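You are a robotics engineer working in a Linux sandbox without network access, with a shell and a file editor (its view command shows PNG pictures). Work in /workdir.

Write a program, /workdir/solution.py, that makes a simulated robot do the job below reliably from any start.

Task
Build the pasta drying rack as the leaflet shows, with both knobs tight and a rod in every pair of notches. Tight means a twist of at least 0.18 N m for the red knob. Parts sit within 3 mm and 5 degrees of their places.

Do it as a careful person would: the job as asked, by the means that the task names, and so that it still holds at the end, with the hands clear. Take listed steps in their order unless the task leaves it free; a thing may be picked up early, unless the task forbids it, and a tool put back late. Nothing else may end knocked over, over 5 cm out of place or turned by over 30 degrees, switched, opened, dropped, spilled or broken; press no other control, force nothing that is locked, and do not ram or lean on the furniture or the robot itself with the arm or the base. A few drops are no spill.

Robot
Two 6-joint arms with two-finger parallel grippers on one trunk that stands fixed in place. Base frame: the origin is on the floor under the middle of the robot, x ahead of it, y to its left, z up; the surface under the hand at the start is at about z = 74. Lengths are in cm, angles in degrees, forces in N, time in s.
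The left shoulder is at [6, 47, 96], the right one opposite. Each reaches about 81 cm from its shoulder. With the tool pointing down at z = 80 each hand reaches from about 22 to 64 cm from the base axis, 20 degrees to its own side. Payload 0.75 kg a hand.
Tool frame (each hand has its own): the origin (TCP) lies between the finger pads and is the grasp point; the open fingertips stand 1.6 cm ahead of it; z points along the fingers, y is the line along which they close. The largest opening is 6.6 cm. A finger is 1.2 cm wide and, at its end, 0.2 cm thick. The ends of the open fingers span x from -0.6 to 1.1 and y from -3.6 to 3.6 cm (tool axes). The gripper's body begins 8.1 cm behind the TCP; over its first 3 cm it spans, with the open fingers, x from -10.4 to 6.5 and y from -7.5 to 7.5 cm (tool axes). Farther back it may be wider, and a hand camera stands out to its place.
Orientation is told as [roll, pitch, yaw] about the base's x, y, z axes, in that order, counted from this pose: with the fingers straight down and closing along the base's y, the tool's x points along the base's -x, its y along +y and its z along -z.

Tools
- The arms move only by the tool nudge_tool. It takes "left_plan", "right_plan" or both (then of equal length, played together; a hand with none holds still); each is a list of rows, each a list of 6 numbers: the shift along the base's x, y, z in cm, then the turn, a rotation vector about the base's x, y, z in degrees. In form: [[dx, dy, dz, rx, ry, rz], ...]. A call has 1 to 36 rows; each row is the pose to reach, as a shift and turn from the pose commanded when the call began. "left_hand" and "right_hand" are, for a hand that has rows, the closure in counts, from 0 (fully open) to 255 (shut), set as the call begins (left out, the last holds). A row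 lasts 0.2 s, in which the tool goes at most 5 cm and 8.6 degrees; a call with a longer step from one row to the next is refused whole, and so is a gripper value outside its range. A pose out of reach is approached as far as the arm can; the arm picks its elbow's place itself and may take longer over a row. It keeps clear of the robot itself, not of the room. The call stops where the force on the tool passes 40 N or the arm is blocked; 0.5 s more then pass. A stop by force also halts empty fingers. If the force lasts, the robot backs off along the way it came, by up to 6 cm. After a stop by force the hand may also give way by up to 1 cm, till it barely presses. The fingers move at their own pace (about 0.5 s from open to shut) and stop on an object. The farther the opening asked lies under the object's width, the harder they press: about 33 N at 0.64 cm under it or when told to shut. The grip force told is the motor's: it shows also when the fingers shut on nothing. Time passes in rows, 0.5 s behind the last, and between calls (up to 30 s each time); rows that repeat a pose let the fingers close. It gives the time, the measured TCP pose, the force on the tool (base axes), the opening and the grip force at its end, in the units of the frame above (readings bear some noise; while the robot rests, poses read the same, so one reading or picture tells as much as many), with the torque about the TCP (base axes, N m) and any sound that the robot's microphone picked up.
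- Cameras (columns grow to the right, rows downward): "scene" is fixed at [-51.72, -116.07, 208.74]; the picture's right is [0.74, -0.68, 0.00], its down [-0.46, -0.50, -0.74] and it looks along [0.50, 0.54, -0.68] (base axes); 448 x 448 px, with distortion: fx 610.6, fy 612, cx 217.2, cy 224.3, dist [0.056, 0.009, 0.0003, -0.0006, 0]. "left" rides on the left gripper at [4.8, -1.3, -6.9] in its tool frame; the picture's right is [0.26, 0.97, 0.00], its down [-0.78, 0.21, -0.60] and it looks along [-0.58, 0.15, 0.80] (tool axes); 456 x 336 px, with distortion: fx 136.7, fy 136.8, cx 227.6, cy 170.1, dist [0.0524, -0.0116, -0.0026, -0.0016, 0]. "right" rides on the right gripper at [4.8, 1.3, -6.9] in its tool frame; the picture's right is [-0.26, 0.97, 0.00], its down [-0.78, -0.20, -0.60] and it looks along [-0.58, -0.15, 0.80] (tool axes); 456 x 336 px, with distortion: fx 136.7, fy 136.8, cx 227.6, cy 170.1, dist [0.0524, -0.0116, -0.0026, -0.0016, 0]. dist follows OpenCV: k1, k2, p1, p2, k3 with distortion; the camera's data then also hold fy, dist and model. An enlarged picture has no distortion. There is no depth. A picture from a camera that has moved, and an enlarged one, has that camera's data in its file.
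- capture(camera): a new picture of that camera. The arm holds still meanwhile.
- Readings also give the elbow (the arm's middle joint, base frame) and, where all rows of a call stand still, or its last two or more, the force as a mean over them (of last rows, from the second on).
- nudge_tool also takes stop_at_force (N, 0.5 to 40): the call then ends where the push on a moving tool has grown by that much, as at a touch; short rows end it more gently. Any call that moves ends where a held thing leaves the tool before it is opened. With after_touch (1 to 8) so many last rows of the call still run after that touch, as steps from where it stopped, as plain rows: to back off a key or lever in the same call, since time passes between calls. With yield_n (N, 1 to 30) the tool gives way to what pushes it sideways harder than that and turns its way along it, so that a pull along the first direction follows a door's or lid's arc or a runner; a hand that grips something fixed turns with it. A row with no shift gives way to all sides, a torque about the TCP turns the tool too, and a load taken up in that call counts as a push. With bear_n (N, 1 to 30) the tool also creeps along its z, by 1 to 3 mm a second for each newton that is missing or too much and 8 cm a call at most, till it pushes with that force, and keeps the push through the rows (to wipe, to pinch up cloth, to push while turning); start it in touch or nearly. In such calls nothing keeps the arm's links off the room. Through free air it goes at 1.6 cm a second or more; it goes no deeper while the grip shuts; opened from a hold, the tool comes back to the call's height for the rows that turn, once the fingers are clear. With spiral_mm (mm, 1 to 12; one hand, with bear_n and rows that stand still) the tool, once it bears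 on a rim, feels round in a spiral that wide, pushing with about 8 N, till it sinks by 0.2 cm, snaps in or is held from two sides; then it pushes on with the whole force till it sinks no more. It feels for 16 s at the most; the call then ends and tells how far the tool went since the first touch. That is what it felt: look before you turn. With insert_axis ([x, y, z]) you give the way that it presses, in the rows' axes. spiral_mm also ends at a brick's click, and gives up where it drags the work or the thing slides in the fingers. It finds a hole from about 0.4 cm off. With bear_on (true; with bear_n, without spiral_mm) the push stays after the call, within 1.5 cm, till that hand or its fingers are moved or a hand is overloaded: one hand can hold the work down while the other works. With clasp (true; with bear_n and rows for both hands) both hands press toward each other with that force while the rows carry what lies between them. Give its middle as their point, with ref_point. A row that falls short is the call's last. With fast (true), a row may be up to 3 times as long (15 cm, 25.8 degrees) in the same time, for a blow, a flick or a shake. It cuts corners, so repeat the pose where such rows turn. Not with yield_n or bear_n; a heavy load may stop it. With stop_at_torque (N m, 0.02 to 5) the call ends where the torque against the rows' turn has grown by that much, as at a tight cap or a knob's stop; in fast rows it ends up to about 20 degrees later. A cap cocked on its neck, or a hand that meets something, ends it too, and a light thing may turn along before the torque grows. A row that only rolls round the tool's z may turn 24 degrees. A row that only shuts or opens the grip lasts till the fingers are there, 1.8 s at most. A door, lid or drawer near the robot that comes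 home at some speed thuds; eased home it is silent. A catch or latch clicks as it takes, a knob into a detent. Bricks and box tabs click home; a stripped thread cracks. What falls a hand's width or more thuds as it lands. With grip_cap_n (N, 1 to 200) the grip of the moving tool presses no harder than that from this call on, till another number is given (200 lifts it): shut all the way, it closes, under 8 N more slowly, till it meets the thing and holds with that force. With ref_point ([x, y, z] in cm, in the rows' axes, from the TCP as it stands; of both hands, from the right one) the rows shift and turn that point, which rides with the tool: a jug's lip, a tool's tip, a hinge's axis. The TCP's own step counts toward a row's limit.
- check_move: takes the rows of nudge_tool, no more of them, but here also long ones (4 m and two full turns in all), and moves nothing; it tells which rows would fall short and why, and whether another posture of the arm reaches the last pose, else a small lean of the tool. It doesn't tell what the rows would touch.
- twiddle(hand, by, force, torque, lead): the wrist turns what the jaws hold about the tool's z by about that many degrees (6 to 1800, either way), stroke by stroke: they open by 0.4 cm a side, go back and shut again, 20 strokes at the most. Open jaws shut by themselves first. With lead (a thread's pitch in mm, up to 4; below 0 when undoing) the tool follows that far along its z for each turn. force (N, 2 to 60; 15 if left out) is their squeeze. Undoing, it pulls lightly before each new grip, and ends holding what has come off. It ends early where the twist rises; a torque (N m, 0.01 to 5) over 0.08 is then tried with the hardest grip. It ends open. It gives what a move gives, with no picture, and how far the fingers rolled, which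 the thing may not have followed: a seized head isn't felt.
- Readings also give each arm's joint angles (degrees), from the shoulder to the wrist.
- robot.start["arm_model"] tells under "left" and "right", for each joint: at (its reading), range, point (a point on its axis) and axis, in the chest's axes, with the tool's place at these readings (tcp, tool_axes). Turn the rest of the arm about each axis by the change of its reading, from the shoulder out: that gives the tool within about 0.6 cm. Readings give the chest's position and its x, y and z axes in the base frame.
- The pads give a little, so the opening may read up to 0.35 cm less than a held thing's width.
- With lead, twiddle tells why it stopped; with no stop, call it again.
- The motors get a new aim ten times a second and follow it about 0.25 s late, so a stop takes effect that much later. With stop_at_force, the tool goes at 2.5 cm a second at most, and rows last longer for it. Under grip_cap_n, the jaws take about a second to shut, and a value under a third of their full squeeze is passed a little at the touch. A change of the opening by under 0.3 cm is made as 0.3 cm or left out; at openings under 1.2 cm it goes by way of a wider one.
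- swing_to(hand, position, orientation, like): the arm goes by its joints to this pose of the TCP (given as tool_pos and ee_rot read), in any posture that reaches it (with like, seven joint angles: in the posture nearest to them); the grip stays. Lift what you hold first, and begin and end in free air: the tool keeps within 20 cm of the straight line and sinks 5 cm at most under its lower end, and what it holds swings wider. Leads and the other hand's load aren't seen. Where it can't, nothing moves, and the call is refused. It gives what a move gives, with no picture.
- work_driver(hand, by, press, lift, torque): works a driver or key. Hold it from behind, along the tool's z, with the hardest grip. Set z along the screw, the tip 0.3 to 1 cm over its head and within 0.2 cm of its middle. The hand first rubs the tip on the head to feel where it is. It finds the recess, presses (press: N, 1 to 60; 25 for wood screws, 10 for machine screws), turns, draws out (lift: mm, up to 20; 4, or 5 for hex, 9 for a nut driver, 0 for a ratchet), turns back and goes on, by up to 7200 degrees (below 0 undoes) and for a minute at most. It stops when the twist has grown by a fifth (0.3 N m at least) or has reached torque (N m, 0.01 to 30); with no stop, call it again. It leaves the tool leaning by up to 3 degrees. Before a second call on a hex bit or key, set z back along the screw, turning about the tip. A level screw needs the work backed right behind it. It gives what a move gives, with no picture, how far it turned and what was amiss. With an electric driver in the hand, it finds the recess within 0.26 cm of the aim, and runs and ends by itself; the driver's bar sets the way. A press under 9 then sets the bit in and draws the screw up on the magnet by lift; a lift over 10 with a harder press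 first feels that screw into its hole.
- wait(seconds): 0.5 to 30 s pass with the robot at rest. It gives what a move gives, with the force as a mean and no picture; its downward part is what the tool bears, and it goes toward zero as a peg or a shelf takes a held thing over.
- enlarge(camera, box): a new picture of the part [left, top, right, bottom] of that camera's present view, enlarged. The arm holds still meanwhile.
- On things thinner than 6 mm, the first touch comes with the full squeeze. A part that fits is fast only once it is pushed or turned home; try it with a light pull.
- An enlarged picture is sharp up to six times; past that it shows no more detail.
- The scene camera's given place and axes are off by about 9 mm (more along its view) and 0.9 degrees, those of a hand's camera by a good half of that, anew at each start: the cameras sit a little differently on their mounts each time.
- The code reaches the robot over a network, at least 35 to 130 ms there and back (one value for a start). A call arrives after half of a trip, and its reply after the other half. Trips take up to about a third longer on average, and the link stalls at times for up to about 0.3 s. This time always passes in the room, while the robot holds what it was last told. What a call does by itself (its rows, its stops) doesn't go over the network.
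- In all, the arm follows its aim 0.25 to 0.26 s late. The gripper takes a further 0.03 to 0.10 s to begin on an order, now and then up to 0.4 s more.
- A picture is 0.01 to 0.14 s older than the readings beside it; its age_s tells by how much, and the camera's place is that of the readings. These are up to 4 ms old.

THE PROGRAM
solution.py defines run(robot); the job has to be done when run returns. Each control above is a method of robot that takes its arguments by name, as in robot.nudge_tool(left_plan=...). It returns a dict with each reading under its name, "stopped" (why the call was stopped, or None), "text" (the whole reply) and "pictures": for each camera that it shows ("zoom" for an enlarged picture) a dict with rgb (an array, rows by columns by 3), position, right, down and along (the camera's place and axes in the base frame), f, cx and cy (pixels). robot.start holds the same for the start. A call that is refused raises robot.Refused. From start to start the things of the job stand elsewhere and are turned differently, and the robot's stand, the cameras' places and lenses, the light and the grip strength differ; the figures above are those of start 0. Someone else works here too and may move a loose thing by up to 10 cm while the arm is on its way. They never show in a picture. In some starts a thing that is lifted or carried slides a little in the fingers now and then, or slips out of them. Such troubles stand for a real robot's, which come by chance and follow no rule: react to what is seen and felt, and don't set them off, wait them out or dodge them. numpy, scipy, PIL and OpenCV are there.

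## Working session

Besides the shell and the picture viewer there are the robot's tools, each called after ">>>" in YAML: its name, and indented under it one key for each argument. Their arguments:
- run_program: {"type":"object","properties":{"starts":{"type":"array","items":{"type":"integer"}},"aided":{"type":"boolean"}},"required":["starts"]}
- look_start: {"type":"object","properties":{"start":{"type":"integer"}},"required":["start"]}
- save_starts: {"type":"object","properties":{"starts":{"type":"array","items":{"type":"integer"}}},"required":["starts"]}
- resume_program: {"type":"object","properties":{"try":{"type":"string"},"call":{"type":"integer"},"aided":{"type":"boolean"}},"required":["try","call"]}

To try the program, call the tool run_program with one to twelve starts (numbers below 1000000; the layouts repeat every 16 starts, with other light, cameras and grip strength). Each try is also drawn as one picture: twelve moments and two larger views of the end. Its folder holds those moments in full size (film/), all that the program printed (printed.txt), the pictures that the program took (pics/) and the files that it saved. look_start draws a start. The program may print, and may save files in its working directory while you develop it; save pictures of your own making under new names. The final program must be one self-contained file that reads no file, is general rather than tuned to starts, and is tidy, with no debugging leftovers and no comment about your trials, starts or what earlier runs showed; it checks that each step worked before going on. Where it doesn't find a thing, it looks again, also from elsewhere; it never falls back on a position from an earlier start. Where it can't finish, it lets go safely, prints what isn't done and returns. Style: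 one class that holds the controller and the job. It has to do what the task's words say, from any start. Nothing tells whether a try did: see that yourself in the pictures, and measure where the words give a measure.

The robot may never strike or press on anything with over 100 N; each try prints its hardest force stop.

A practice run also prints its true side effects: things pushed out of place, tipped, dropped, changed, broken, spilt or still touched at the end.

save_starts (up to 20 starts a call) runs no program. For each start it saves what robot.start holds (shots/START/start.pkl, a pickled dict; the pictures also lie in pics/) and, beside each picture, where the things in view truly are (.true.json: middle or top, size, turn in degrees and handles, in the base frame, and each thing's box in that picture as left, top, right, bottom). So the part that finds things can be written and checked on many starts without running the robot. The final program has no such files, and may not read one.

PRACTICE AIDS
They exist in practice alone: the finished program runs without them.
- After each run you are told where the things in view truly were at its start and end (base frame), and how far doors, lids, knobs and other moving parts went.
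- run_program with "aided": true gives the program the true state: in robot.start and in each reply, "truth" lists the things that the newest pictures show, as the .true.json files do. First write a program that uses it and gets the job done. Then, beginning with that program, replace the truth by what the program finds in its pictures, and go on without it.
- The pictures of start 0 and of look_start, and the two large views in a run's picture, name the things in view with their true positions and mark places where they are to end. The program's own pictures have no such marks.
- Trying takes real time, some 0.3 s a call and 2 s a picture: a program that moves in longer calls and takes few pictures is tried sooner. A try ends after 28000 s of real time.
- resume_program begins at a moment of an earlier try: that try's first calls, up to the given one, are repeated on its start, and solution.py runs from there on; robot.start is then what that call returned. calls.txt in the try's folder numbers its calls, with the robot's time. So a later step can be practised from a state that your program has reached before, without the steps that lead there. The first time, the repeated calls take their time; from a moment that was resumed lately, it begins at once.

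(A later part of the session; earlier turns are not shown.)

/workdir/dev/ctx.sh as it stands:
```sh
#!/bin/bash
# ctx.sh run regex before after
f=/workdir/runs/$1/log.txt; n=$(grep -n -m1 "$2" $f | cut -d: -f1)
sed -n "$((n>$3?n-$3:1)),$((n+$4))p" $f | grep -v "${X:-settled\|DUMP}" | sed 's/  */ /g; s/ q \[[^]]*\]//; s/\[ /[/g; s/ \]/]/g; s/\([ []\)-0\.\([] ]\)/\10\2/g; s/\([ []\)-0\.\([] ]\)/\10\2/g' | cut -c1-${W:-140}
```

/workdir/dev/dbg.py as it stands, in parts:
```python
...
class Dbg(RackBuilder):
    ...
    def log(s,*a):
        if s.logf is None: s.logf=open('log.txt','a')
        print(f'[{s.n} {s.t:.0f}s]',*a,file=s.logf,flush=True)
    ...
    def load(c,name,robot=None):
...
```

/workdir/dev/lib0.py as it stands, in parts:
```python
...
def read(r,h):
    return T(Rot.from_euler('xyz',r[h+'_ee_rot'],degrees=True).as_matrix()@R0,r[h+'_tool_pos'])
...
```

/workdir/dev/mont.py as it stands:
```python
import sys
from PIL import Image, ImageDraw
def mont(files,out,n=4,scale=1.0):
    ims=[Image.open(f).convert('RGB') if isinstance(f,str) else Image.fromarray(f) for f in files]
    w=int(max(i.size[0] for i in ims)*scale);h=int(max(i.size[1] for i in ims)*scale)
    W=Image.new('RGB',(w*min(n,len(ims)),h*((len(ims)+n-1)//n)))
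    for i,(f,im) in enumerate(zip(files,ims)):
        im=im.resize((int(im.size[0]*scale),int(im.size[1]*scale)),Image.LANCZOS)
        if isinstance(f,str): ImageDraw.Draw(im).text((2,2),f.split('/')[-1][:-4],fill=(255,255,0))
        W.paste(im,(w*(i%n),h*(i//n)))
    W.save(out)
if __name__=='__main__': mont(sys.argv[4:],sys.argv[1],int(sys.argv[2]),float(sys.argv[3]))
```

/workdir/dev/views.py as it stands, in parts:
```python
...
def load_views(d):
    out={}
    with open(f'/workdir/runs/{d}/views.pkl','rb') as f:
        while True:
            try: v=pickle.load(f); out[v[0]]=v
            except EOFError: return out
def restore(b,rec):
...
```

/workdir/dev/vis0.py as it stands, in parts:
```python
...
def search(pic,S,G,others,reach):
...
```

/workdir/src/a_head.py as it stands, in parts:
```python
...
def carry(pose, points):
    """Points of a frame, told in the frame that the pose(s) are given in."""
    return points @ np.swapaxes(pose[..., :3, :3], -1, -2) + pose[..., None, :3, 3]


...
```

```bash
cd /workdir; for s in 28 29 30 31 32 34; do grep -B5 "LOWERED \(upright\|bearer\)" runs/035_start$s/log.txt | grep -v "settled\|pushed\|^--\| v " | sed 's/  */ /g; s/ q \[[^]]*\]//; s/\[ /[/g; s/ \]/]/g; s/.*drive right.*miss/   m/; s/ o [0-9.]*$//' | tr '\n' ' ' | sed 's/\(radial [^]]*\]\)/\1\n/g' | sed "s/^ */$s /; s/\[[0-9]* [0-9]*s\] LOWERED//; s/  */ /g" | cut -c1-220; done 2>&1 | grep upright
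```

```text
28 m [-0.06 0.1 0.02 0.24 -0.48 0.17] F [-6.6, -0.4, 2.9] m [-0.02 0.04 -0.61 -0.12 -0.85 0.11] F [-5.1, -2.9, 13.8] upright True [-0.26 0.06 -0.18 -0.41 0.17 0.75] radial [0.24 0.11]
28 m [0. -0.01 0.03 0.08 -0.06 -0.06] F [-2.0, -7.2, 1.4] m [-0.04 0.02 -0. -0.15 0.08 0.1] F [-2.2, -5.6, 2.7] m [-0.03 0.05 -0.09 -0.13 0.14 0.05] F [-3.6, -5.7, 5.4] upright True [0.19 -0.04 -0.09 0.65 0.71 -0.76] rad
29 m [-0. 0.08 -0.01 -0.13 -0.04 0.32] F [1.0, 0.1, -1.2] m [0.04 0. -0.08 -0.03 -0.06 -0.23] F [-3.1, 0.2, 4.3] m [0.02 0.02 -0.15 0. 0.23 -0.15] F [-4.5, -0.4, 6.2] upright True [0.3 0. -0.1 -0.22 -0.04 0.18] radial [0
29 m [-0. 0. -0.02 -0.03 0.06 0.01] F [0.3, 1.0, -1.8] m [0.01 -0.06 -0.08 -0.1 0.1 0.04] F [-3.1, -2.7, 3.1] m [-0. -0.01 -0.14 -0.11 0.14 -0.08] F [-3.5, -2.4, 5.9] upright True [0.21 0.12 -0.02 0.4 0.23 -0.35] radial 
30 m [-0.05 0.01 -0.07 -0.23 0.06 0.07] F [1.1, 2.0, -1.4] m [-0.03 -0.04 -0.06 -0.27 0.11 -0.13] F [-2.0, -3.7, 4.0] m [-0.04 -0.03 -0.27 -0.23 0.45 -0.4] F [-4.4, -4.5, 7.0] upright True [0.23 0.22 0.01 0.31 -0.28 0.15
30 m [-0. -0.04 -0.06 -0.2 0.11 -0.08] F [-0.3, 1.1, -0.1] m [-0.13 -0.03 -0.38 -0.39 0.56 0.09] F [-6.1, -1.9, 8.2] m [-0.49 -0.18 -1.08 -1.67 1.08 0.5] F [-6.8, -0.8, 14.7] upright False [0.76 0.4 0.93 1.3 -1.09 -0.23]
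31 m [0.06 0.01 0.07 0.34 -0.06 -0.26] F [-1.7, -1.7, -1.2] m [-0.01 0. -0.08 -0.21 0.04 0.15] F [-3.8, -1.6, 3.1] m [-0.05 -0.02 -0.16 -0.58 0.23 -0.08] F [-7.6, -3.0, 6.8] upright True [0.3 0.24 0.07 0.24 -0.3 0.04] ra
31 m [0.04 -0.05 -0.02 -0.02 0.06 -0.22] F [0.3, 0.3, -1.3] m [0.01 0.06 0.05 0.01 -0.18 0.17] F [-1.6, -1.7, 4.0] m [-0.01 0.03 -0.16 -0.17 0.11 0.07] F [-4.3, -4.6, 8.4] upright True [0.25 0.21 0.02 0.29 -0.01 -0.46] r
32 m [-0.11 -0.07 -0.44 0.05 0.81 -0.02] F [-7.0, -2.1, 10.9] m [-0.05 0.05 -0.13 -0.16 0.19 0.44] F [-2.2, -2.0, 4.6] upright True [0.33 0.01 0.04 0.24 -0.18 -0.31] radial [0.34 0.03]
32 m [0. -0.01 -0.02 -0.25 -0.02 0.11] F [0.3, 0.5, -0.5] m [-0.13 0.02 0.03 -0.15 0.14 0.02] F [-2.3, -4.4, 3.1] m [-0.15 -0.03 -0.07 -0.1 0.27 0.08] F [-2.5, -3.1, 1.1] upright True [0.3 0.06 -0.07 0.12 0.2 -0.24] radi
34 m [-0.01 -0.01 0.02 0.15 -0.01 -0.14] F [0.4, -0.1, -1.8] m [0.01 -0.01 -0.08 0.04 0.09 0.09] F [-3.2, -0.8, 4.3] m [-0.02 -0.01 -0.11 -0.03 0.38 0.06] F [-6.2, -1.8, 6.5] upright True [0.29 0.01 -0.02 0.17 0. -0.36] 
34 m [-0. 0.07 0.03 -0.05 0. 0.21] F [-2.4, 0.9, 3.6] m [0.01 -0.01 -0.1 -0.06 -0.34 -0.1] F [-2.8, 1.0, 4.1] m [0.01 0.01 -0.15 0.02 -0.02 -0.06] F [-4.7, 0.6, 6.7] upright True [0.24 -0.14 0.04 0.02 0.19 -0.06] radial 
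```

```bash
cd /workdir/runs/035_start30; python3 ../../dev/mont.py /tmp/m.png 3 0.9 v044.jpg v045.jpg v046.jpg
```

```text
(no output)
```

View /tmp/m.png

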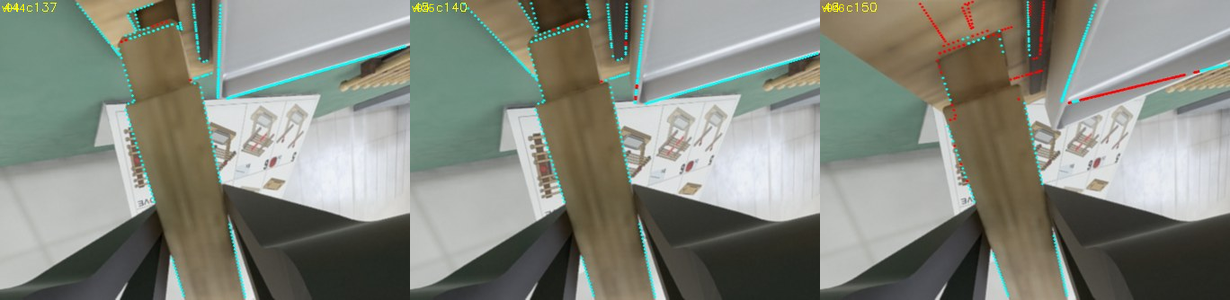

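```bash
cd /workdir/dev; cat > ins.py <<'EOF'
from views import *
import re,glob
kind=sys.argv[1]
for d in sorted(sum([glob.glob(f'/workdir/runs/{p}') for p in sys.argv[2:]],[])):
    d=d.split('/')[-1]
    if not os.path.exists(f'/workdir/runs/{d}/stock.pkl'): continue
    L=open(f'/workdir/runs/{d}/log.txt').read().split('\n'); V=None; cur=None
    for i,l in enumerate(L):
        if 'FILL ' in l: cur=l.split()[-1]
        if 'LOWERED' in l and cur==kind:
            j=max(k for k in range(i) if re.search(r'  v \d+ '+kind,L[k]) and 'base' in L[k+1]+L[k+2] or re.search(r'  v \d+ '+kind,L[k]) and kind!='upright'); vid=int(re.search(r'v (\d+)',L[j])[1])
            if V is None: V=load_views(d); b=Dbg.load(f'/workdir/runs/{d}/stock.pkl')
            restore(b,V[vid]); p=b.right.load; R=p.pose[:3,:3]
            y=R[1]  # tool y in part axes
            yaw=(np.degrees(np.arctan2(y[1],y[0]))+45)%90-45; lean=np.degrees(np.arcsin(y[2]))
            s=max(k for k in range(i) if 'settled' in L[k] and k>j and k<i-1) if any('settled' in x for x in L[j:i-1]) else j
            ms=[np.array(re.search(r'miss \[([^]]*)\]',x)[1].split(),float)[2] for x in L[s:i] if 'drive' in x]
            mid=carry(p.pose,np.array([[0,0,3.7]]))[0]
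            print(d[-7:],vid,'True ' if 'True' in l else 'False',f'yaw {yaw:5.1f} lean {lean:5.1f} at',mid,'dz',np.array(ms),l.split('radial')[-1] if 'radial' in l else '')
EOF
PYTHONPATH=.:$PYTHONPATH python3 ins.py upright '027*' '035*'
```

```text
start17 47 True  yaw  -0.5 lean  -0.3 at [ 0.48 -0.04  0.85] dz [-0.2 -0.1] 
start17 53 True  yaw  -0.0 lean  -0.7 at [ 0.41 -0.08  0.99] dz [ 0.   -0.25] 
start19 48 True  yaw   0.6 lean   0.3 at [ 0.52 -0.01  0.69] dz [-0.26 -0.14] 
start19 54 True  yaw   0.2 lean  -0.5 at [ 0.56 -0.01  0.97] dz [-0.11 -0.12] 
start20 38 True  yaw   0.1 lean  -0.1 at [ 0.66 -0.03  0.89] dz [-0.19 -0.18] 
start20 44 True  yaw   0.2 lean   0.3 at [ 0.5  -0.06  0.73] dz [-0.09 -0.24] 
start21 44 False yaw   1.0 lean   0.2 at [ 0.58 -0.03  0.91] dz [-0.61] 
start21 46 True  yaw   1.8 lean   0.0 at [ 0.44 -0.05  0.87] dz [-0.2  -0.26] 
start21 52 True  yaw   1.5 lean  -0.8 at [ 0.53 -0.05  0.8 ] dz [-0.19 -0.34] 
start22 52 True  yaw  -0.1 lean  -0.7 at [ 0.54 -0.03  0.87] dz [-0.12 -0.11] 
start22 71 True  yaw   1.9 lean  -0.4 at [ 0.51 -0.03  0.66] dz [-0.39 -0.71] 
start23 45 True  yaw  -0.1 lean  -0.8 at [0.62 0.01 0.8 ] dz [-0.1  -0.03] 
start23 51 False yaw   0.3 lean   0.2 at [ 0.59 -0.01  0.77] dz [-0.53] 
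start23 53 True  yaw   0.6 lean   0.2 at [ 0.42 -0.02  0.66] dz [-0.07 -0.11] 
start24 55 True  yaw  -0.3 lean  -0.5 at [ 0.57 -0.06  0.85] dz [-0.09 -0.47] 
start24 61 False yaw  -0.7 lean  -0.8 at [ 0.44 -0.04  0.86] dz [-0.52] 
start24 63 False yaw  -1.0 lean  -0.3 at [ 0.36 -0.05  0.81] dz [-0.49] 
start24 73 False yaw  -0.7 lean  -0.0 at [ 0.3  -0.06  0.97] dz [-0.48] 
start24 75 False yaw  -1.0 lean   0.1 at [ 0.28 -0.06  0.96] dz [-0.55] 
start24 77 True  yaw  -0.6 lean   0.2 at [ 0.18 -0.05  0.86] dz [-0.48 -0.3 ] 
start25 47 True  yaw  -0.4 lean  -0.5 at [ 0.46 -0.02  0.65] dz [-0.11 -0.24] 
start25 68 False yaw  -0.1 lean   0.4 at [ 0.46 -0.03  0.78] dz [-0.58] 
start25 70 True  yaw   0.1 lean   0.5 at [ 0.33 -0.01  0.61] dz [-0.07 -0.16] 
start26 40 False yaw  -0.7 lean  -0.6 at [ 0.78 -0.04  0.91] dz [-0.52] 
start26 42 True  yaw   0.1 lean  -0.3 at [ 0.69 -0.05  0.83] dz [-0.26 -0.19] 
start26 48 False yaw   2.7 lean  -0.7 at [ 0.42 -0.05  0.72] dz [-0.42 -0.94] 
start26 50 False yaw   3.3 lean   0.1 at [ 0.35 -0.05  0.69] dz [-0.6  -1.54] 
start26 61 True  yaw   2.9 lean  -0.1 at [ 0.53 -0.05  0.89] dz [-0.44 -1.15] 
start27 73 True  yaw  -0.0 lean   0.2 at [0.65 0.   0.93] dz [-0.32 -0.03] 
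start27 79 False yaw  -0.0 lean  -0.0 at [ 0.55 -0.    0.85] dz [-0.6] 
start27 81 False yaw   1.6 lean  -0.2 at [ 0.42 -0.05  0.87] dz [-0.6] 
start27 83 False yaw   1.7 lean  -0.1 at [ 0.4  -0.05  0.86] dz [-0.56] 
start27 85 False yaw   2.1 lean   0.3 at [ 0.35 -0.06  0.82] dz [-0.58] 
start27 89 False yaw   2.3 lean   0.4 at [ 0.31 -0.06  0.82] dz [-0.6] 
start27 100 True  yaw  -0.1 lean  -0.8 at [ 0.42 -0.03  0.92] dz [-0.   -0.22] 
start28 55 True  yaw  -0.5 lean  -0.0 at [ 0.69 -0.02  0.73] dz [ 0.02 -0.61]  [0.24 0.11]
start28 61 True  yaw   2.1 lean   0.1 at [ 0.69 -0.03  0.72] dz [-0.   -0.09]  [0.15 0.08]
start29 56 True  yaw   0.4 lean  -0.0 at [ 0.48 -0.01  0.84] dz [-0.08 -0.15]  [ 0.3  -0.03]
start29 62 True  yaw   0.2 lean  -0.1 at [0.55 0.01 0.92] dz [-0.08 -0.14]  [0.21 0.13]
start30 39 True  yaw   0.1 lean  -0.1 at [ 0.5  -0.01  0.78] dz [-0.06 -0.27]  [0.31 0.12]
start30 45 False yaw   2.4 lean   0.2 at [ 0.66 -0.04  0.94] dz [-0.38 -1.08]  [0.91 0.06]
start31 56 True  yaw   0.3 lean   0.6 at [ 0.54 -0.01  0.86] dz [-0.08 -0.16]  [0.39 0.02]
start31 62 True  yaw   0.5 lean  -0.1 at [ 0.5  -0.02  1.03] dz [ 0.05 -0.16]  [0.33 0.03]
start32 53 True  yaw   0.2 lean  -0.2 at [ 0.59 -0.02  1.09] dz [-0.44 -0.13]  [0.34 0.03]
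start32 59 True  yaw   0.3 lean  -0.0 at [ 0.39 -0.03  0.99] dz [ 0.03 -0.07]  [0.3  0.08]
start34 63 True  yaw   0.9 lean   0.3 at [ 0.36 -0.    0.81] dz [-0.08 -0.11]  [0.27 0.1 ]
start34 69 True  yaw   0.2 lean   0.4 at [ 0.54 -0.01  1.1 ] dz [-0.1  -0.15]  [ 0.27 -0.06]
```

```bash
cd /workdir; X='DUMP' W=175 dev/ctx.sh 035_start34 "limit at 60" 12 8; echo; X='DUMP' W=175 dev/ctx.sh 035_start34 "limit at 53" 10 8; grep -n "^\[\(2[0-9]\|44[0-9]\|51[0-9]\) .* rod . *\(LOST\)\? *\[" runs/035_start34/log.txt | sed 's/  */ /g' | cut -c1-80
```

```text
[409 521s] FILLED knob 2 0.06 [-0.01 0.01 -0.05 0.07 -0.74 -19.78]
[409 521s] FILL rod
[410 527s] drive right 22 6.2s at [33.06 -50.28 104.27] miss [-0.06 -0.02 -0.27 0.18 0.6 -0.34] F [5.1, -0.9, 1.8] o 3.98
[410 527s] GRASP left rod 4 19
[411 529s] drive left 20 2.1s at [37.26 21.86 82.25] miss [-0.15 -0.05 -0.22 0.31 0.34 0.11] F [-5.1, 4.8, 0.8] o 2.6
[411 529s] settled True [-0.15 -0.05 -0.22 0.31 0.34 0.11]
[412 529s] v 115 rod 4 OK q=0.52/0.32 n=198 d [0.11 -0.11 0.13 -0.19 -0.26 0.02]
[413 531s] drive left 3 1.5s at [37.35 21.7 78.52] miss [-0.14 0.24 0.06 0.13 0.24 -0.16] F [1.4, -1.2, 2.8] o 2.6
[413 531s] settled True [-0.15 0.25 0.06 0.13 0.24 -0.16]
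[414 531s] v 116 rod 4 OK q=0.61/0.44 n=218 d [-3.27 -0.37 -0.8 -0.93 0.7 0.02]
[415 532s] drive left 3 1.6s at [37. 21.83 75.6] miss [-0.13 0.22 -1.07 0.33 0.27 -0.51] F [-5.5, 3.2, 35.0] o 2.72
[416 533s] REPLY nudge_tool ['stopped in row 2 (left hand): the force on the tool passed its limit at 60 N (the readings are from after the stop); the commanded pose is now th
[417 534s] PLAYFAIL from [-38.98 32.2 109.24 -0.6 39.06 -38.33] at [-39.15 30.99 109.02 -0.53 40.11 -39.41] to [-38.98 33.65 109.4 -0.36 37.86 -37.83]
[417 534s] drive left 1 1.7s FAILED at [36.97 21.87 75.62] miss [-0.1 0.18 -1.09 0.23 0.32 -0.57] F [-0.9, 1.4, -0.1] o 2.6
[417 534s] settled False [-0.11 0.19 -1.08 0.23 0.32 -0.57]
[419 536s] drive left 4 1.2s at [36.92 22.12 80.49] miss [-0.02 -0.08 0.05 0.07 0.14 -0.03] F [-0.4, 0.1, -4.2] o 2.6
[419 536s] SETBACK RuntimeError('rod 4 could not be gripped') ['assemble', 'fill', 'fetch', 'pick', 'close_on', 'mislay']
[420 538s] drive left 20 2.3s at [32.89 42.27 104.36] miss [0.11 0.03 -0.36 -0.11 0.35 0.18] F [5.8, -1.1, 1.2] o 2.6
[421 541s] drive left 23 2.4s at [29.15 12. 103.6] miss [-0.15 0. 0.4 -0.27 -0.65 0.04] F [-4.7, 8.3, -3.4] o 6.6

[515 657s] FILL rod
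[516 663s] drive right 22 6.3s at [32.94 -50.36 104.13] miss [0.06 0.06 -0.13 0.07 0.21 -0.1] F [5.5, -0.9, 2.9] o 6.6
[516 663s] GRASP left rod 2 19
[517 665s] drive left 17 1.9s at [37.28 28.19 82.31] miss [-0.09 0.03 -0.25 0.07 0.13 0.06] F [1.0, 0.1, 2.4] o 2.57
[517 665s] settled True [-0.1 0.03 -0.25 0.07 0.13 0.06]
[518 665s] v 153 rod 2 OK q=0.43/0.37 n=197 d [-0.04 0.42 -0.09 -2.47 -0.12 0.06]
[519 666s] drive left 3 1.5s at [37.08 27.94 78.5] miss [0.01 0.2 0.12 0.45 0.06 -0.17] F [1.1, -1.4, 3.3] o 2.57
[519 666s] settled True [0.01 0.21 0.12 0.45 0.06 -0.17]
[520 666s] v 154 rod 2 OK q=0.54/0.25 n=236 d [-3.19 -0.97 -0.8 1.6 0.59 0.04]
[521 668s] drive left 3 1.4s at [36.93 28.5 75.45] miss [-0.2 0.05 -0.76 -0.17 0.16 0.47] F [-7.0, 3.1, 25.8] o 2.51
[522 669s] REPLY nudge_tool ['stopped in row 2 (left hand): the force on the tool passed its limit at 53 N (the readings are from after the stop); the commanded pose is now th
[523 670s] PLAYFAIL from [-31.13 27.9 117.51 -0.26 35.28 -31.35] at [-31.21 26.89 117.48 -0.31 36.21 -30.62] to [-31.25 28.93 117.9 -0.93 33.92 -31.2]
[523 670s] drive left 1 1.8s FAILED at [36.9 28.52 75.46] miss [-0.17 0.03 -0.77 -0.09 0.31 0.48] F [-1.0, 0.9, 1.0] o 2.55
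[523 670s] settled False [-0.18 0.03 -0.77 -0.09 0.31 0.48]
[524 671s] gripped 0.61
[525 672s] drive left 5 1.4s at [36.81 28.62 81.39] miss [0.09 -0.11 0.08 -0.19 -0.1 -0.09] F [-0.5, 0.3, -5.6] o 0.6
[526 672s] v 155 rod 2 OK q=0.80/0.25 n=77 d [0.25 -0.2 -0.02 -0.38 1.67 6.04]
[529 678s] drive left 25 5.8s at [32.96 -0.31 90.95] miss [-0.05 0.16 -0.06 -0.34 0.16 -0.25] F [1.7, -2.7, 2.5] o 0.6
[530 678s] v 156 rod 2 OK q=0.73/0.44 n=112 d [-0.07 -0.04 0.1 -0.06 -2.82 -0.25]
107:[22 19s] rod 1 [44. 24.98 75.63] 0.0 on None
108:[22 19s] rod 2 [43.99 28.18 75.64] 0.1 on None
109:[22 19s] rod 3 [43.99 31.38 75.63] 0.1 on None
110:[22 19s] rod 4 [44.02 21.76 75.54] 0.2 on None
111:[22 19s] rod 5 [54.72 45.45 74.74] 171.5 on None
112:[22 19s] rod 6 [43.99 34.58 75.61] 0.2 on None
113:[22 19s] rod 7 [44.08 15.27 75.37] 0.9 on None
114:[22 19s] rod 8 [39.14 11.45 74.44] -0.2 on None
835:[445 569s] rod 1 [44.07 25.08 75.59] 0.2 on None
836:[445 569s] rod 2 [44.06 28.29 75.61] 0.2 on None
837:[445 569s] rod 3 [44.06 31.49 75.6 ] 0.2 on None
838:[445 569s] rod 4 [44.1 21.9 75.63] 0.2 on None
839:[445 569s] rod 5 [54.74 45.59 74.74] 171.6 on None
840:[445 569s] rod 6 [44.04 34.69 75.59] 0.3 on None
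841:[445 569s] rod 7 [44.2 15.37 75.32] 1.0 on None
842:[445 569s] rod 8 [39.27 11.53 74.4 ] -0.0 on None
982:[515 657s] rod 1 [44.01 25.12 75.36] 0.4 on None
983:[515 657s] rod 2 [44.1 28.23 75.5 ] 0.2 on None
984:[515 657s] rod 3 [44.09 31.44 75.49] 0.2 on None
985:[515 657s] rod 4 [ 40.75 -44.74 95.13] 76.1 on bearer 2
986:[515 657s] rod 5 [54.78 45.55 74.6 ] 171.6 on None
987:[515 657s] rod 6 [44.08 34.64 75.47] 0.3 on None
988:[515 657s] rod 7 [44.22 15.33 75.3 ] 1.0 on None
989:[515 657s] rod 8 [39.29 11.49 74.4 ] -0.0 on None
```

View /workdir/runs/035_start34/film.png

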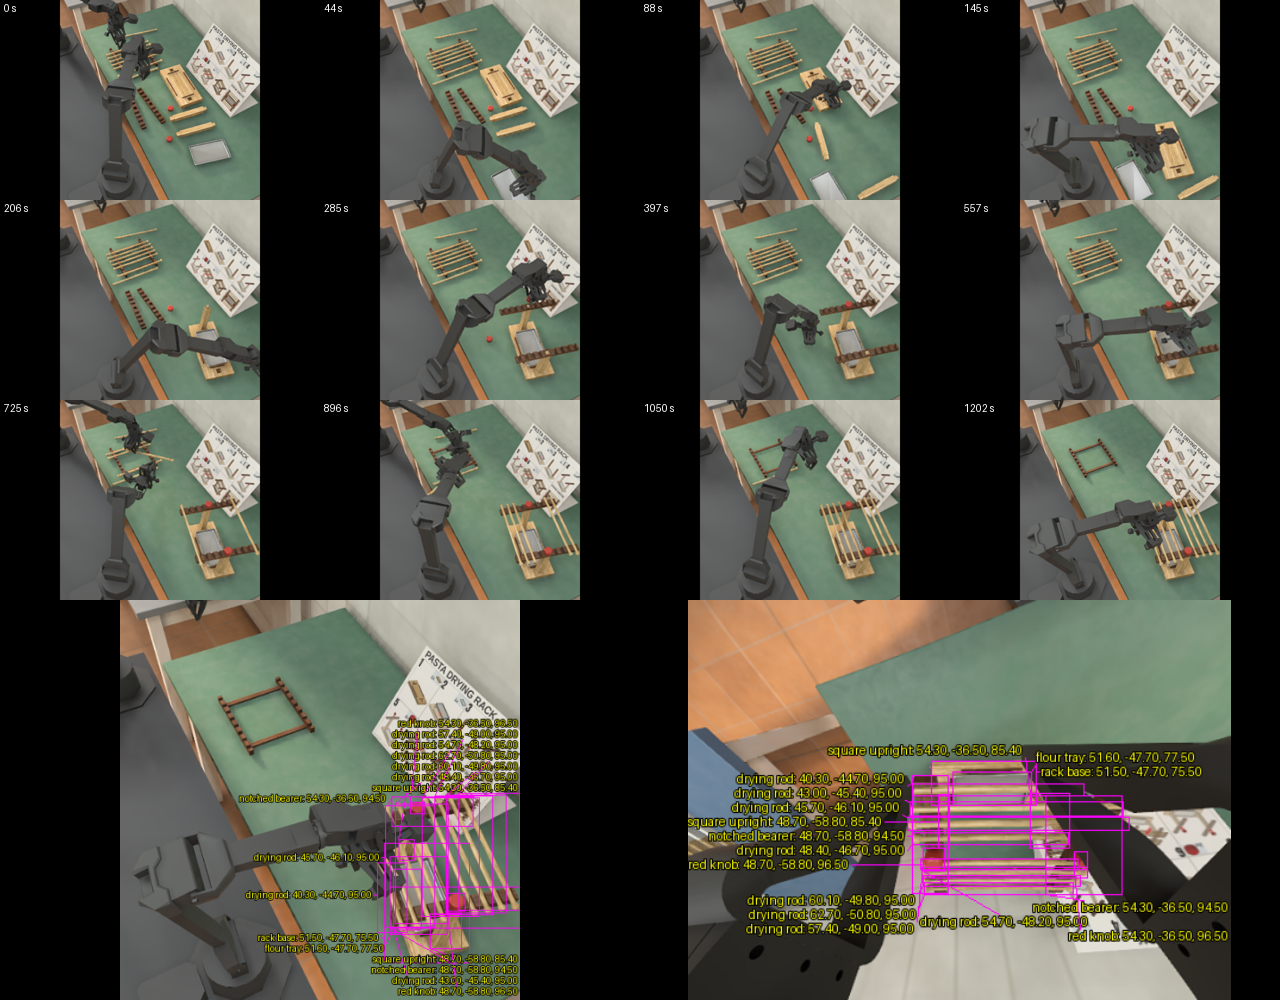

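```bash
cd /workdir; ls; wc -l src/*.py; cat src/a_head.py src/b_init.py src/b_models.py
```

```text
__pycache__
dev
pics
rack.py
runs
shots
solution.py
src
start0
tab.py
   156 src/a_head.py
    30 src/b_init.py
    69 src/b_models.py
   182 src/c_vision.py
    38 src/d_kin.py
   145 src/e_state.py
   161 src/f_motion.py
   192 src/g_plan.py
   187 src/h_survey.py
   285 src/i_grasp.py
   156 src/j_site.py
   290 src/k_job.py
  1891 total
"""Builds the pasta drying rack: tray, uprights, bearers, knobs and rods, in the leaflet's order.

Every part has a small 3-D model whose edges are fitted to the hand cameras' pictures. One Kalman
filter holds the poses of the parts together with the joint offsets and camera mounts of both arms,
so the arms calibrate themselves while they work. Lengths are in cm, angles in radians unless named
otherwise, and a pose is a 4x4 matrix.
"""
from itertools import islice
from types import SimpleNamespace

import cv2
import numpy as np
from scipy.linalg import eigvalsh
from scipy.sparse.csgraph import shortest_path
from scipy.spatial.transform import Rotation

HANDS = ("right", "left")
TABLE_Z, PLATFORM_X, PLATFORM_Z, PLATFORM_MARGIN = 74.0, 16.5, 83.5, 2.0
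SHOULDER = {"right": np.array([6.0, -47.0, 96.0]), "left": np.array([6.0, 47.0, 96.0])}
UPPER_ARM, FOREARM, HAND, ELBOW_BEND = np.hypot(30, 5.955), 30.0, 20.0, np.arctan2(5.955, 30)
JOINT_LIMITS = np.radians([[-100, -60, 2, -172, -102, -172], [100, 69, 172, 172, 123, 172]])
JOINT_SIGNS = {"right": np.ones(6), "left": np.array([-1, 1, 1, -1, 1, -1])}
JOINT_STICTION = np.radians([0.12, 0.73, 0.34, 0.12, 0.2, 0.15])
SMALLEST_STEP = np.radians([0.11, 0.05, 0.05, 0.06, 0.06, 0.1])
JOINT_STIFFNESS = 100 * np.array([43, 265, 300, 10, 37, 10.0])  # N cm per radian
TUCKED = np.radians([-10, 85])  # shoulder and elbow with the hand high and drawn in
JOINT_LEVERS = np.array([45, 45, 35, 15, 20, 10])
TOOL_DOWN = np.diag([-1.0, 1.0, -1.0, 1.0])
MAX_OPENING = 6.6
FINGERTIP = np.array([0.3, 0.0, 1.46])
APPROACH, RELEASE, SITE_LIMIT = 6.0, 1.1, 40
PICTURE = np.array([456, 336])
CELL = 1 / 3
MAP_X, MAP_Y = np.meshgrid(np.arange(14, 92, CELL), np.arange(-95, 85, CELL), indexing="ij")

PINE, WALNUT, RED, STEEL, BLACK, ANY, GREEN = range(7)

BASE_TOP, SOCKET_X, SOCKET_HALF = 2.6, 11.5, 1.03
POST_LENGTH, FOOT_TENON, HEAD_TENON, STUD = 17.0, 2.0, 1.72, 0.8
BEARER_TOP, NOTCH_FLOOR, NOTCH_HALF = 1.8, 0.9, 0.55
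NOTCHES = (3.2, 6.0, 8.8, 11.6)
ROD_RADIUS, CAUGHT = 0.5, 0.55  # CAUGHT: a knob's height over its bearer once the thread has taken

# Rough hulls for keeping clear: the corners of a box, and a radius round it.
HULLS = {"base": ((-14, -6.5, 0), (14, 6.5, 2.9), 0.0), "tray": ((-9, -5, 0), (9, 5, 1.8), 0.0),
         "upright": ((-1.3, -1.3, -2), (1.3, 1.3, 19.2), 0.0), "bearer": ((-12.9, -1.3, 0), (12.9, 1.3, 1.8), 0.0),
         "knob": ((-0.4, -0.4, 1.1), (0.4, 0.4, 1.1), 1.15), "rod": ((0, 0, -14), (0, 0, 14), 0.55)}
# Fitting: the leading point, its height over the seat at first touch and when let go, how well to aim, where to look
# from, how hard to press, how far the part may have slid in the fingers, and the points by which its seat is judged.
FITTING = {kind: SimpleNamespace(**dict(zip("tip entry last play degrees view force slide marks".split(), values)))
           for kind, *values in (
               ("tray", (0, 0, 0), 0.6, -0.1, 0.12, 0.8, (0, 0, -2), 2, (2.5, 15), [(7, 4, 0), (-7, 4, 0), (0, -4, 0)]),
               ("upright", (0, 0, -FOOT_TENON), FOOT_TENON, -0.1, 0.08, 0.7, (0, 0, -3), 10, (2.5, 12), [(0, 0, 0), (0, 0, 5)]),
               ("bearer", (0, 0, 0), BEARER_TOP + STUD, -0.1, 0.08, 0.7, (0, 4, 0), 10, (1, 12), [(5, 0, 0), (-5, 0, 0)]),
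               ("knob", (0, 0, 0), STUD, CAUGHT, 0.06, 1.0, (-2.5, 0, 0), 4, (0.4, 5), [(0, 0, 0), (0, 0, 2)]),
               ("rod", (0, 0, 0), 1.0, 0.15, 0.13, 0.45, (0, 0, -1), 0, (3, 15), [(0, 0, SOCKET_X), (0, 0, -SOCKET_X)]))}
BEYOND = (0.15, 0.3, 0.0, 0.15)  # seen from the side a socket looks too near, so each try aims this much farther
# How loosely a part lies in its seat: shifts and degrees, in its own axes.
SEATED = {"tray": ((0.1, 0.1, 0.04), (0.3, 0.2, 0.7)), "upright": ((0.03, 0.03, 0.06), (0.7, 0.7, 1)),
          "bearer": ((0.04, 0.04, 0.06), (0.5, 0.3, 1.2)), "knob": ((0.03, 0.03, 0.08), 0.2), "rod": ((0.04, 0.04, 0.15), 0.15)}
MISFIT = 0.45
STROKE = 160  # degrees either way
TWIST_ASKED, TWIST_AIM = 0.18, 0.29  # N m; a weak grip slips short of the aim
PART_COUNTS = {"base": 1, "tray": 1, "upright": 2, "bearer": 2, "knob": 2, "rod": 8}


def shift(x=0.0, y=0.0, z=0.0):
    """Pose(s) of a pure translation."""
    place = np.stack(np.broadcast_arrays(x, y, z), -1)
    pose = np.tile(np.eye(4), place.shape[:-1] + (1, 1))
    pose[..., :3, 3] = place
    return pose


def turn(axis, angle):
    """Pose(s) of a rotation about the x, y or z axis."""
    i, j = {"x": (1, 2), "y": (2, 0), "z": (0, 1)}[axis]
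    pose = np.tile(np.eye(4), np.shape(angle) + (1, 1))
    pose[..., i, i] = pose[..., j, j] = np.cos(angle)
    pose[..., j, i] = np.sin(angle)
    pose[..., i, j] = -np.sin(angle)
    return pose


def spin(axis, degrees):
    return turn(axis, np.radians(degrees))


def invert(pose):
    return np.linalg.inv(pose)


def carry(pose, points):
    """Points of a frame, told in the frame that the pose(s) are given in."""
    return points @ np.swapaxes(pose[..., :3, :3], -1, -2) + pose[..., None, :3, 3]


def to_pose(twist):
    """Pose from a shift and a rotation vector."""
    pose = shift(*twist[:3])
    pose[:3, :3] = cv2.Rodrigues(np.array(twist[3:], float))[0]
    return pose


def to_twist(pose):
    return np.r_[pose[:3, 3], Rotation.from_matrix(pose[:3, :3]).as_rotvec()]


def gap(start, end):
    """Shift and turn, in the base's axes, that lead from one pose to another."""
    return np.r_[end[:3, 3] - start[:3, 3], Rotation.from_matrix(end[:3, :3] @ start[:3, :3].T).as_rotvec()]


def advance(pose, step):
    """The pose after a shift and turn given in the base's axes."""
    moved = to_pose(step) @ pose
    moved[:3, 3] = pose[:3, 3] + step[:3]
    return moved


def adjoint(pose):
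    """Matrix that takes a small twist from a frame to its parent frame."""
    matrix = np.zeros((6, 6))
    matrix[:3, :3] = matrix[3:, 3:] = pose[:3, :3]
    matrix[:3, 3:] = np.cross(pose[:3, 3], pose[:3, :3].T).T
    return matrix


def variance(shifts, degrees):
    """Covariance of a twist from the standard deviations of its shifts and turns."""
    return np.diag(np.r_[np.broadcast_to(shifts, 3), np.radians(np.broadcast_to(degrees, 3))] ** 2)


def upright_tool(x, y, z, yaw=0.0, lean=0.0):
    """Pose(s) of a tool that points down, turned by `yaw` and leaning forward by `lean` degrees."""
    return shift(x, y, z) @ spin("z", yaw) @ spin("y", -np.asarray(lean)) @ TOOL_DOWN


def ramp(value, zero, one):
    return np.clip((value - zero) / (one - zero), 0, 1)


# How each part shows from above: material, half length, half width, and the ways it can lie on the table.
LYING = {"base": (PINE, 14, 6.5, [np.eye(4)]), "tray": (STEEL, 9, 5, [np.eye(4)]),
         "upright": (PINE, 10.3, 1.3, [shift(z=1.3) @ spin("y", a) @ shift(z=-z) for a in (90, -90) for z in (7.5, 9.2)]),
         "bearer": (WALNUT, 12.9, 1.3, [np.eye(4)]),
         "knob": (RED, 1.4, 1.4, [np.eye(4)]),
         "rod": (PINE, 14.6, 0.5, [shift(z=1.3) @ spin("y", 90)])}
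# Further ways in which a part can lie after a fall.
TUMBLED = {"bearer": [shift(z=z) @ spin("x", a) @ shift(z=-0.9) for a, z in ((90, 1.3), (180, 0.9), (270, 1.3))],
           "knob": [shift(z=2.2) @ spin("x", 180), *(shift(z=1.5) @ spin("z", range(0, 360, 30)) @ spin("y", 90) @ shift(z=-1.1))]}
SYMMETRY = {kind: spin("z", np.arange(0, 360, step))
            for kind, step in dict(base=180, tray=180, upright=90, bearer=180, knob=30, rod=30).items()}
SYMMETRY["rod"] = np.vstack([SYMMETRY["rod"], spin("x", 180) @ SYMMETRY["rod"]])


class RackBuilder:
    """Finds the parts, plans and drives both arms, and does the job."""

    def __init__(self, robot):
        self.robot = robot
        self.random = np.random.default_rng(1)
        self.shapes = self.part_shapes()
        self.grasps = self.part_grasps()
        self.things, self.cov = [], np.zeros((0, 0))
        self.right, self.left = self.arms = [self.add(name, "arm") for name in HANDS]
        for arm in self.arms:
            arm.bias, arm.lag, arm.load = np.zeros(6), np.zeros(6), None
            self.cov[arm.slot, arm.slot] = np.diag(np.radians([0.7, 0.3, 0.3, 2.2, 2.2, 2.2]) ** 2)
        self.note(robot.start)
        for arm in self.arms:
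            picture = robot.start["pictures"][arm.name]
            axes = Rotation.from_matrix(np.column_stack([picture[key] for key in ("right", "down", "along")]))
            place = to_pose(np.r_[picture["position"], axes.as_rotvec()])
            tints = self.tints(picture["rgb"][20:170, 100:356])
            arm.green = arm.usual_green = np.median(tints[tints[:, 0] < np.percentile(tints[:, 0], 40)], 0)
            arm.lens = SimpleNamespace(focal=picture["f"], centre=np.array([picture["cx"], picture["cy"]]))
            arm.camera = self.add(f"{arm.name} camera", "camera")
            self.put(arm.camera, arm, invert(self.where(arm)) @ place, 0.4, 0.6)
        self.parts = [self.add(f"{kind} {i + 1}", kind) for kind, count in PART_COUNTS.items() for i in range(count)]
        self.base = self.parts[0]
        self.seats = self.rack_seats()
        self.table, self.to_leaflet, self.to_rest = None, np.full(MAP_X.shape, 99.0), np.full(MAP_X.shape, 99.0)
        self.reserved = np.zeros(MAP_X.shape, bool)
        self.stalls = 0

    # ------------------------------------------------------------------ models of the parts

    @staticmethod
    def block(x, y, z, material, top=None, drawn=True):
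        """A box, or with `top` (x and y at the second z) a tapered one. A lone number means +-."""
        x, y, z, top_x, top_y = [(-v, v) if np.isscalar(v) else v for v in (x, y, z, *(top or (x, y)))]
        corners = [[[(a, b, c) for a in xs] for b in ys] for xs, ys, c in ((x, y, z[0]), (top_x, top_y, z[1]))]
        return np.array(corners, float), material, drawn

    @staticmethod
    def shape(blocks=(), profile=(), material=None):
        """Bounding planes and edge points of blocks, with a round piece whose profile gives radii along z."""
        normals, offsets, points, steps = [], [], [np.zeros((0, 3))], [np.zeros((0, 3))]
        for corners, _, drawn in blocks:
            for axis in range(3):
                faces = np.moveaxis(corners, axis, 0)
                for face in faces:
                    normal = np.cross(face[1, 1] - face[0, 0], face[1, 0] - face[0, 1])
                    normal *= np.sign(normal @ (face.mean((0, 1)) - corners.mean((0, 1, 2)))) / np.linalg.norm(normal)
                    normals.append(normal)
                    offsets.append(normal @ face[0, 0])
                for start, end in zip(faces[0].reshape(4, 3), faces[1].reshape(4, 3)):
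                    count = int(np.linalg.norm(end - start) / 0.15)
                    if drawn and count > 1:
                        points.append(start + (end - start) * np.arange(1, count)[:, None] / count)
                        steps.append(np.tile((end - start) / count, (count - 1, 1)))
        extent = np.vstack([corners.reshape(-1, 3) for corners, _, _ in blocks] + [[(-r, -r, z), (r, r, z)] for z, r in profile])
        return SimpleNamespace(normals=np.array(normals), offsets=np.array(offsets), profile=profile, material=material,
                               materials=np.array([b[1] for b in blocks]), points=np.vstack(points),
                               steps=np.vstack(steps), low=extent.min(0), high=extent.max(0))

    def part_shapes(self):
        block = self.block
        inner, outer, board, rail = SOCKET_X - SOCKET_HALF, SOCKET_X + SOCKET_HALF, (0, BASE_TOP), (BASE_TOP, 3.05)
        base = [block(inner, 6.5, board, PINE)]
        walls = [0.83, *np.add.outer(NOTCHES, (-NOTCH_HALF, NOTCH_HALF)).ravel(), 12.9]
        bearer = []
        for s in (-1, 1):
            base += [block((s * outer, s * 14), 6.5, board, PINE),
                     block((inner, outer), (s * SOCKET_HALF, s * 6.5), board, PINE),
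                     block((-inner, -outer), (s * SOCKET_HALF, s * 6.5), board, PINE),
                     block((s * inner, s * outer), SOCKET_HALF, (0, 0.5), PINE, drawn=False),
                     block((s * 9.15, s * 9.75), 3.5, rail, WALNUT), block(7, (s * 5.15, s * 5.75), rail, WALNUT)]
            bearer += [block(walls[0], (s * walls[0], s * 1.3), (0, BEARER_TOP), WALNUT)]
            bearer += [block((s * walls[0], s * walls[-1]), 1.3, (0, NOTCH_FLOOR), WALNUT)]
            for a, b in s * np.reshape(walls, (-1, 2)):
                ridge = (a + 0.15 * s * (abs(a) > 1), b - 0.15 * s * (abs(b) < 12))
                bearer += [block((a, b), 1.3, (NOTCH_FLOOR, 1.55), WALNUT),
                           block((a, b), 1.3, (1.55, BEARER_TOP), WALNUT, top=(ridge, 1.3))]
        head = POST_LENGTH + HEAD_TENON
        upright = [block(1.29, 1.29, (0, POST_LENGTH), PINE), block(1, 1, (0, 0.2 - FOOT_TENON), PINE),
                   block(1, 1, (0.2 - FOOT_TENON, -FOOT_TENON), PINE, top=(0.85, 0.85)),
                   block(0.8, 0.8, (POST_LENGTH, head - 0.2), PINE),
                   block(0.8, 0.8, (head - 0.2, head), PINE, top=(0.65, 0.65))]
        tray = [block(9.02, 4.45, (1.779, 1.78), STEEL), block(8.45, 5.02, (1.779, 1.78), STEEL),
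                block(8.9, 4.9, (1.777, 1.778), STEEL, drawn=False), block(8.9, 4.9, (0, 1.77), ANY, drawn=False)]
        bead = [(13.4, ROD_RADIUS), (13.7, 0.73), (14.2, 0.73), (14.6, 0.35)]
        return {"base": self.shape(base), "tray": self.shape(tray), "bearer": self.shape(bearer),
                "upright": self.shape(upright, [(head, 0.29), (POST_LENGTH + BEARER_TOP + STUD, 0.29)], STEEL),
                "knob": self.shape((), [(0, 1.36), (0.6, 1.515), (1.74, 1.515), (2.2, 1.11)], RED),
                "rod": self.shape((), [(-z, r) for z, r in bead[::-1]] + bead, PINE)}

    def finger_shape(self, opening):
        """Both fingers as tapered blocks, from sections of (z, x span, y span beyond the opening)."""
        sections = [(1.46, (-0.2, 0.79), (0, 0.16)), (-2.0, (-1.47, 1.44), (0.34, 1.73)),
                    (-3.4, (-2.1, 1.8), (0.4, 2.4)), (-5.0, (-3.2, 2.7), (0.5, 2.7)), (-8.0, (-3.2, 2.7), (0.5, 2.7))]
        return self.shape([self.block(x0, s * (opening / 2 + np.array(y0)), (z0, z1), BLACK, drawn=z0 > 0,
                                      top=(x1, s * (opening / 2 + np.array(y1))))
                           for (z0, x0, y0), (z1, x1, y1) in zip(sections, sections[1:]) for s in (-1, 1)])
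```

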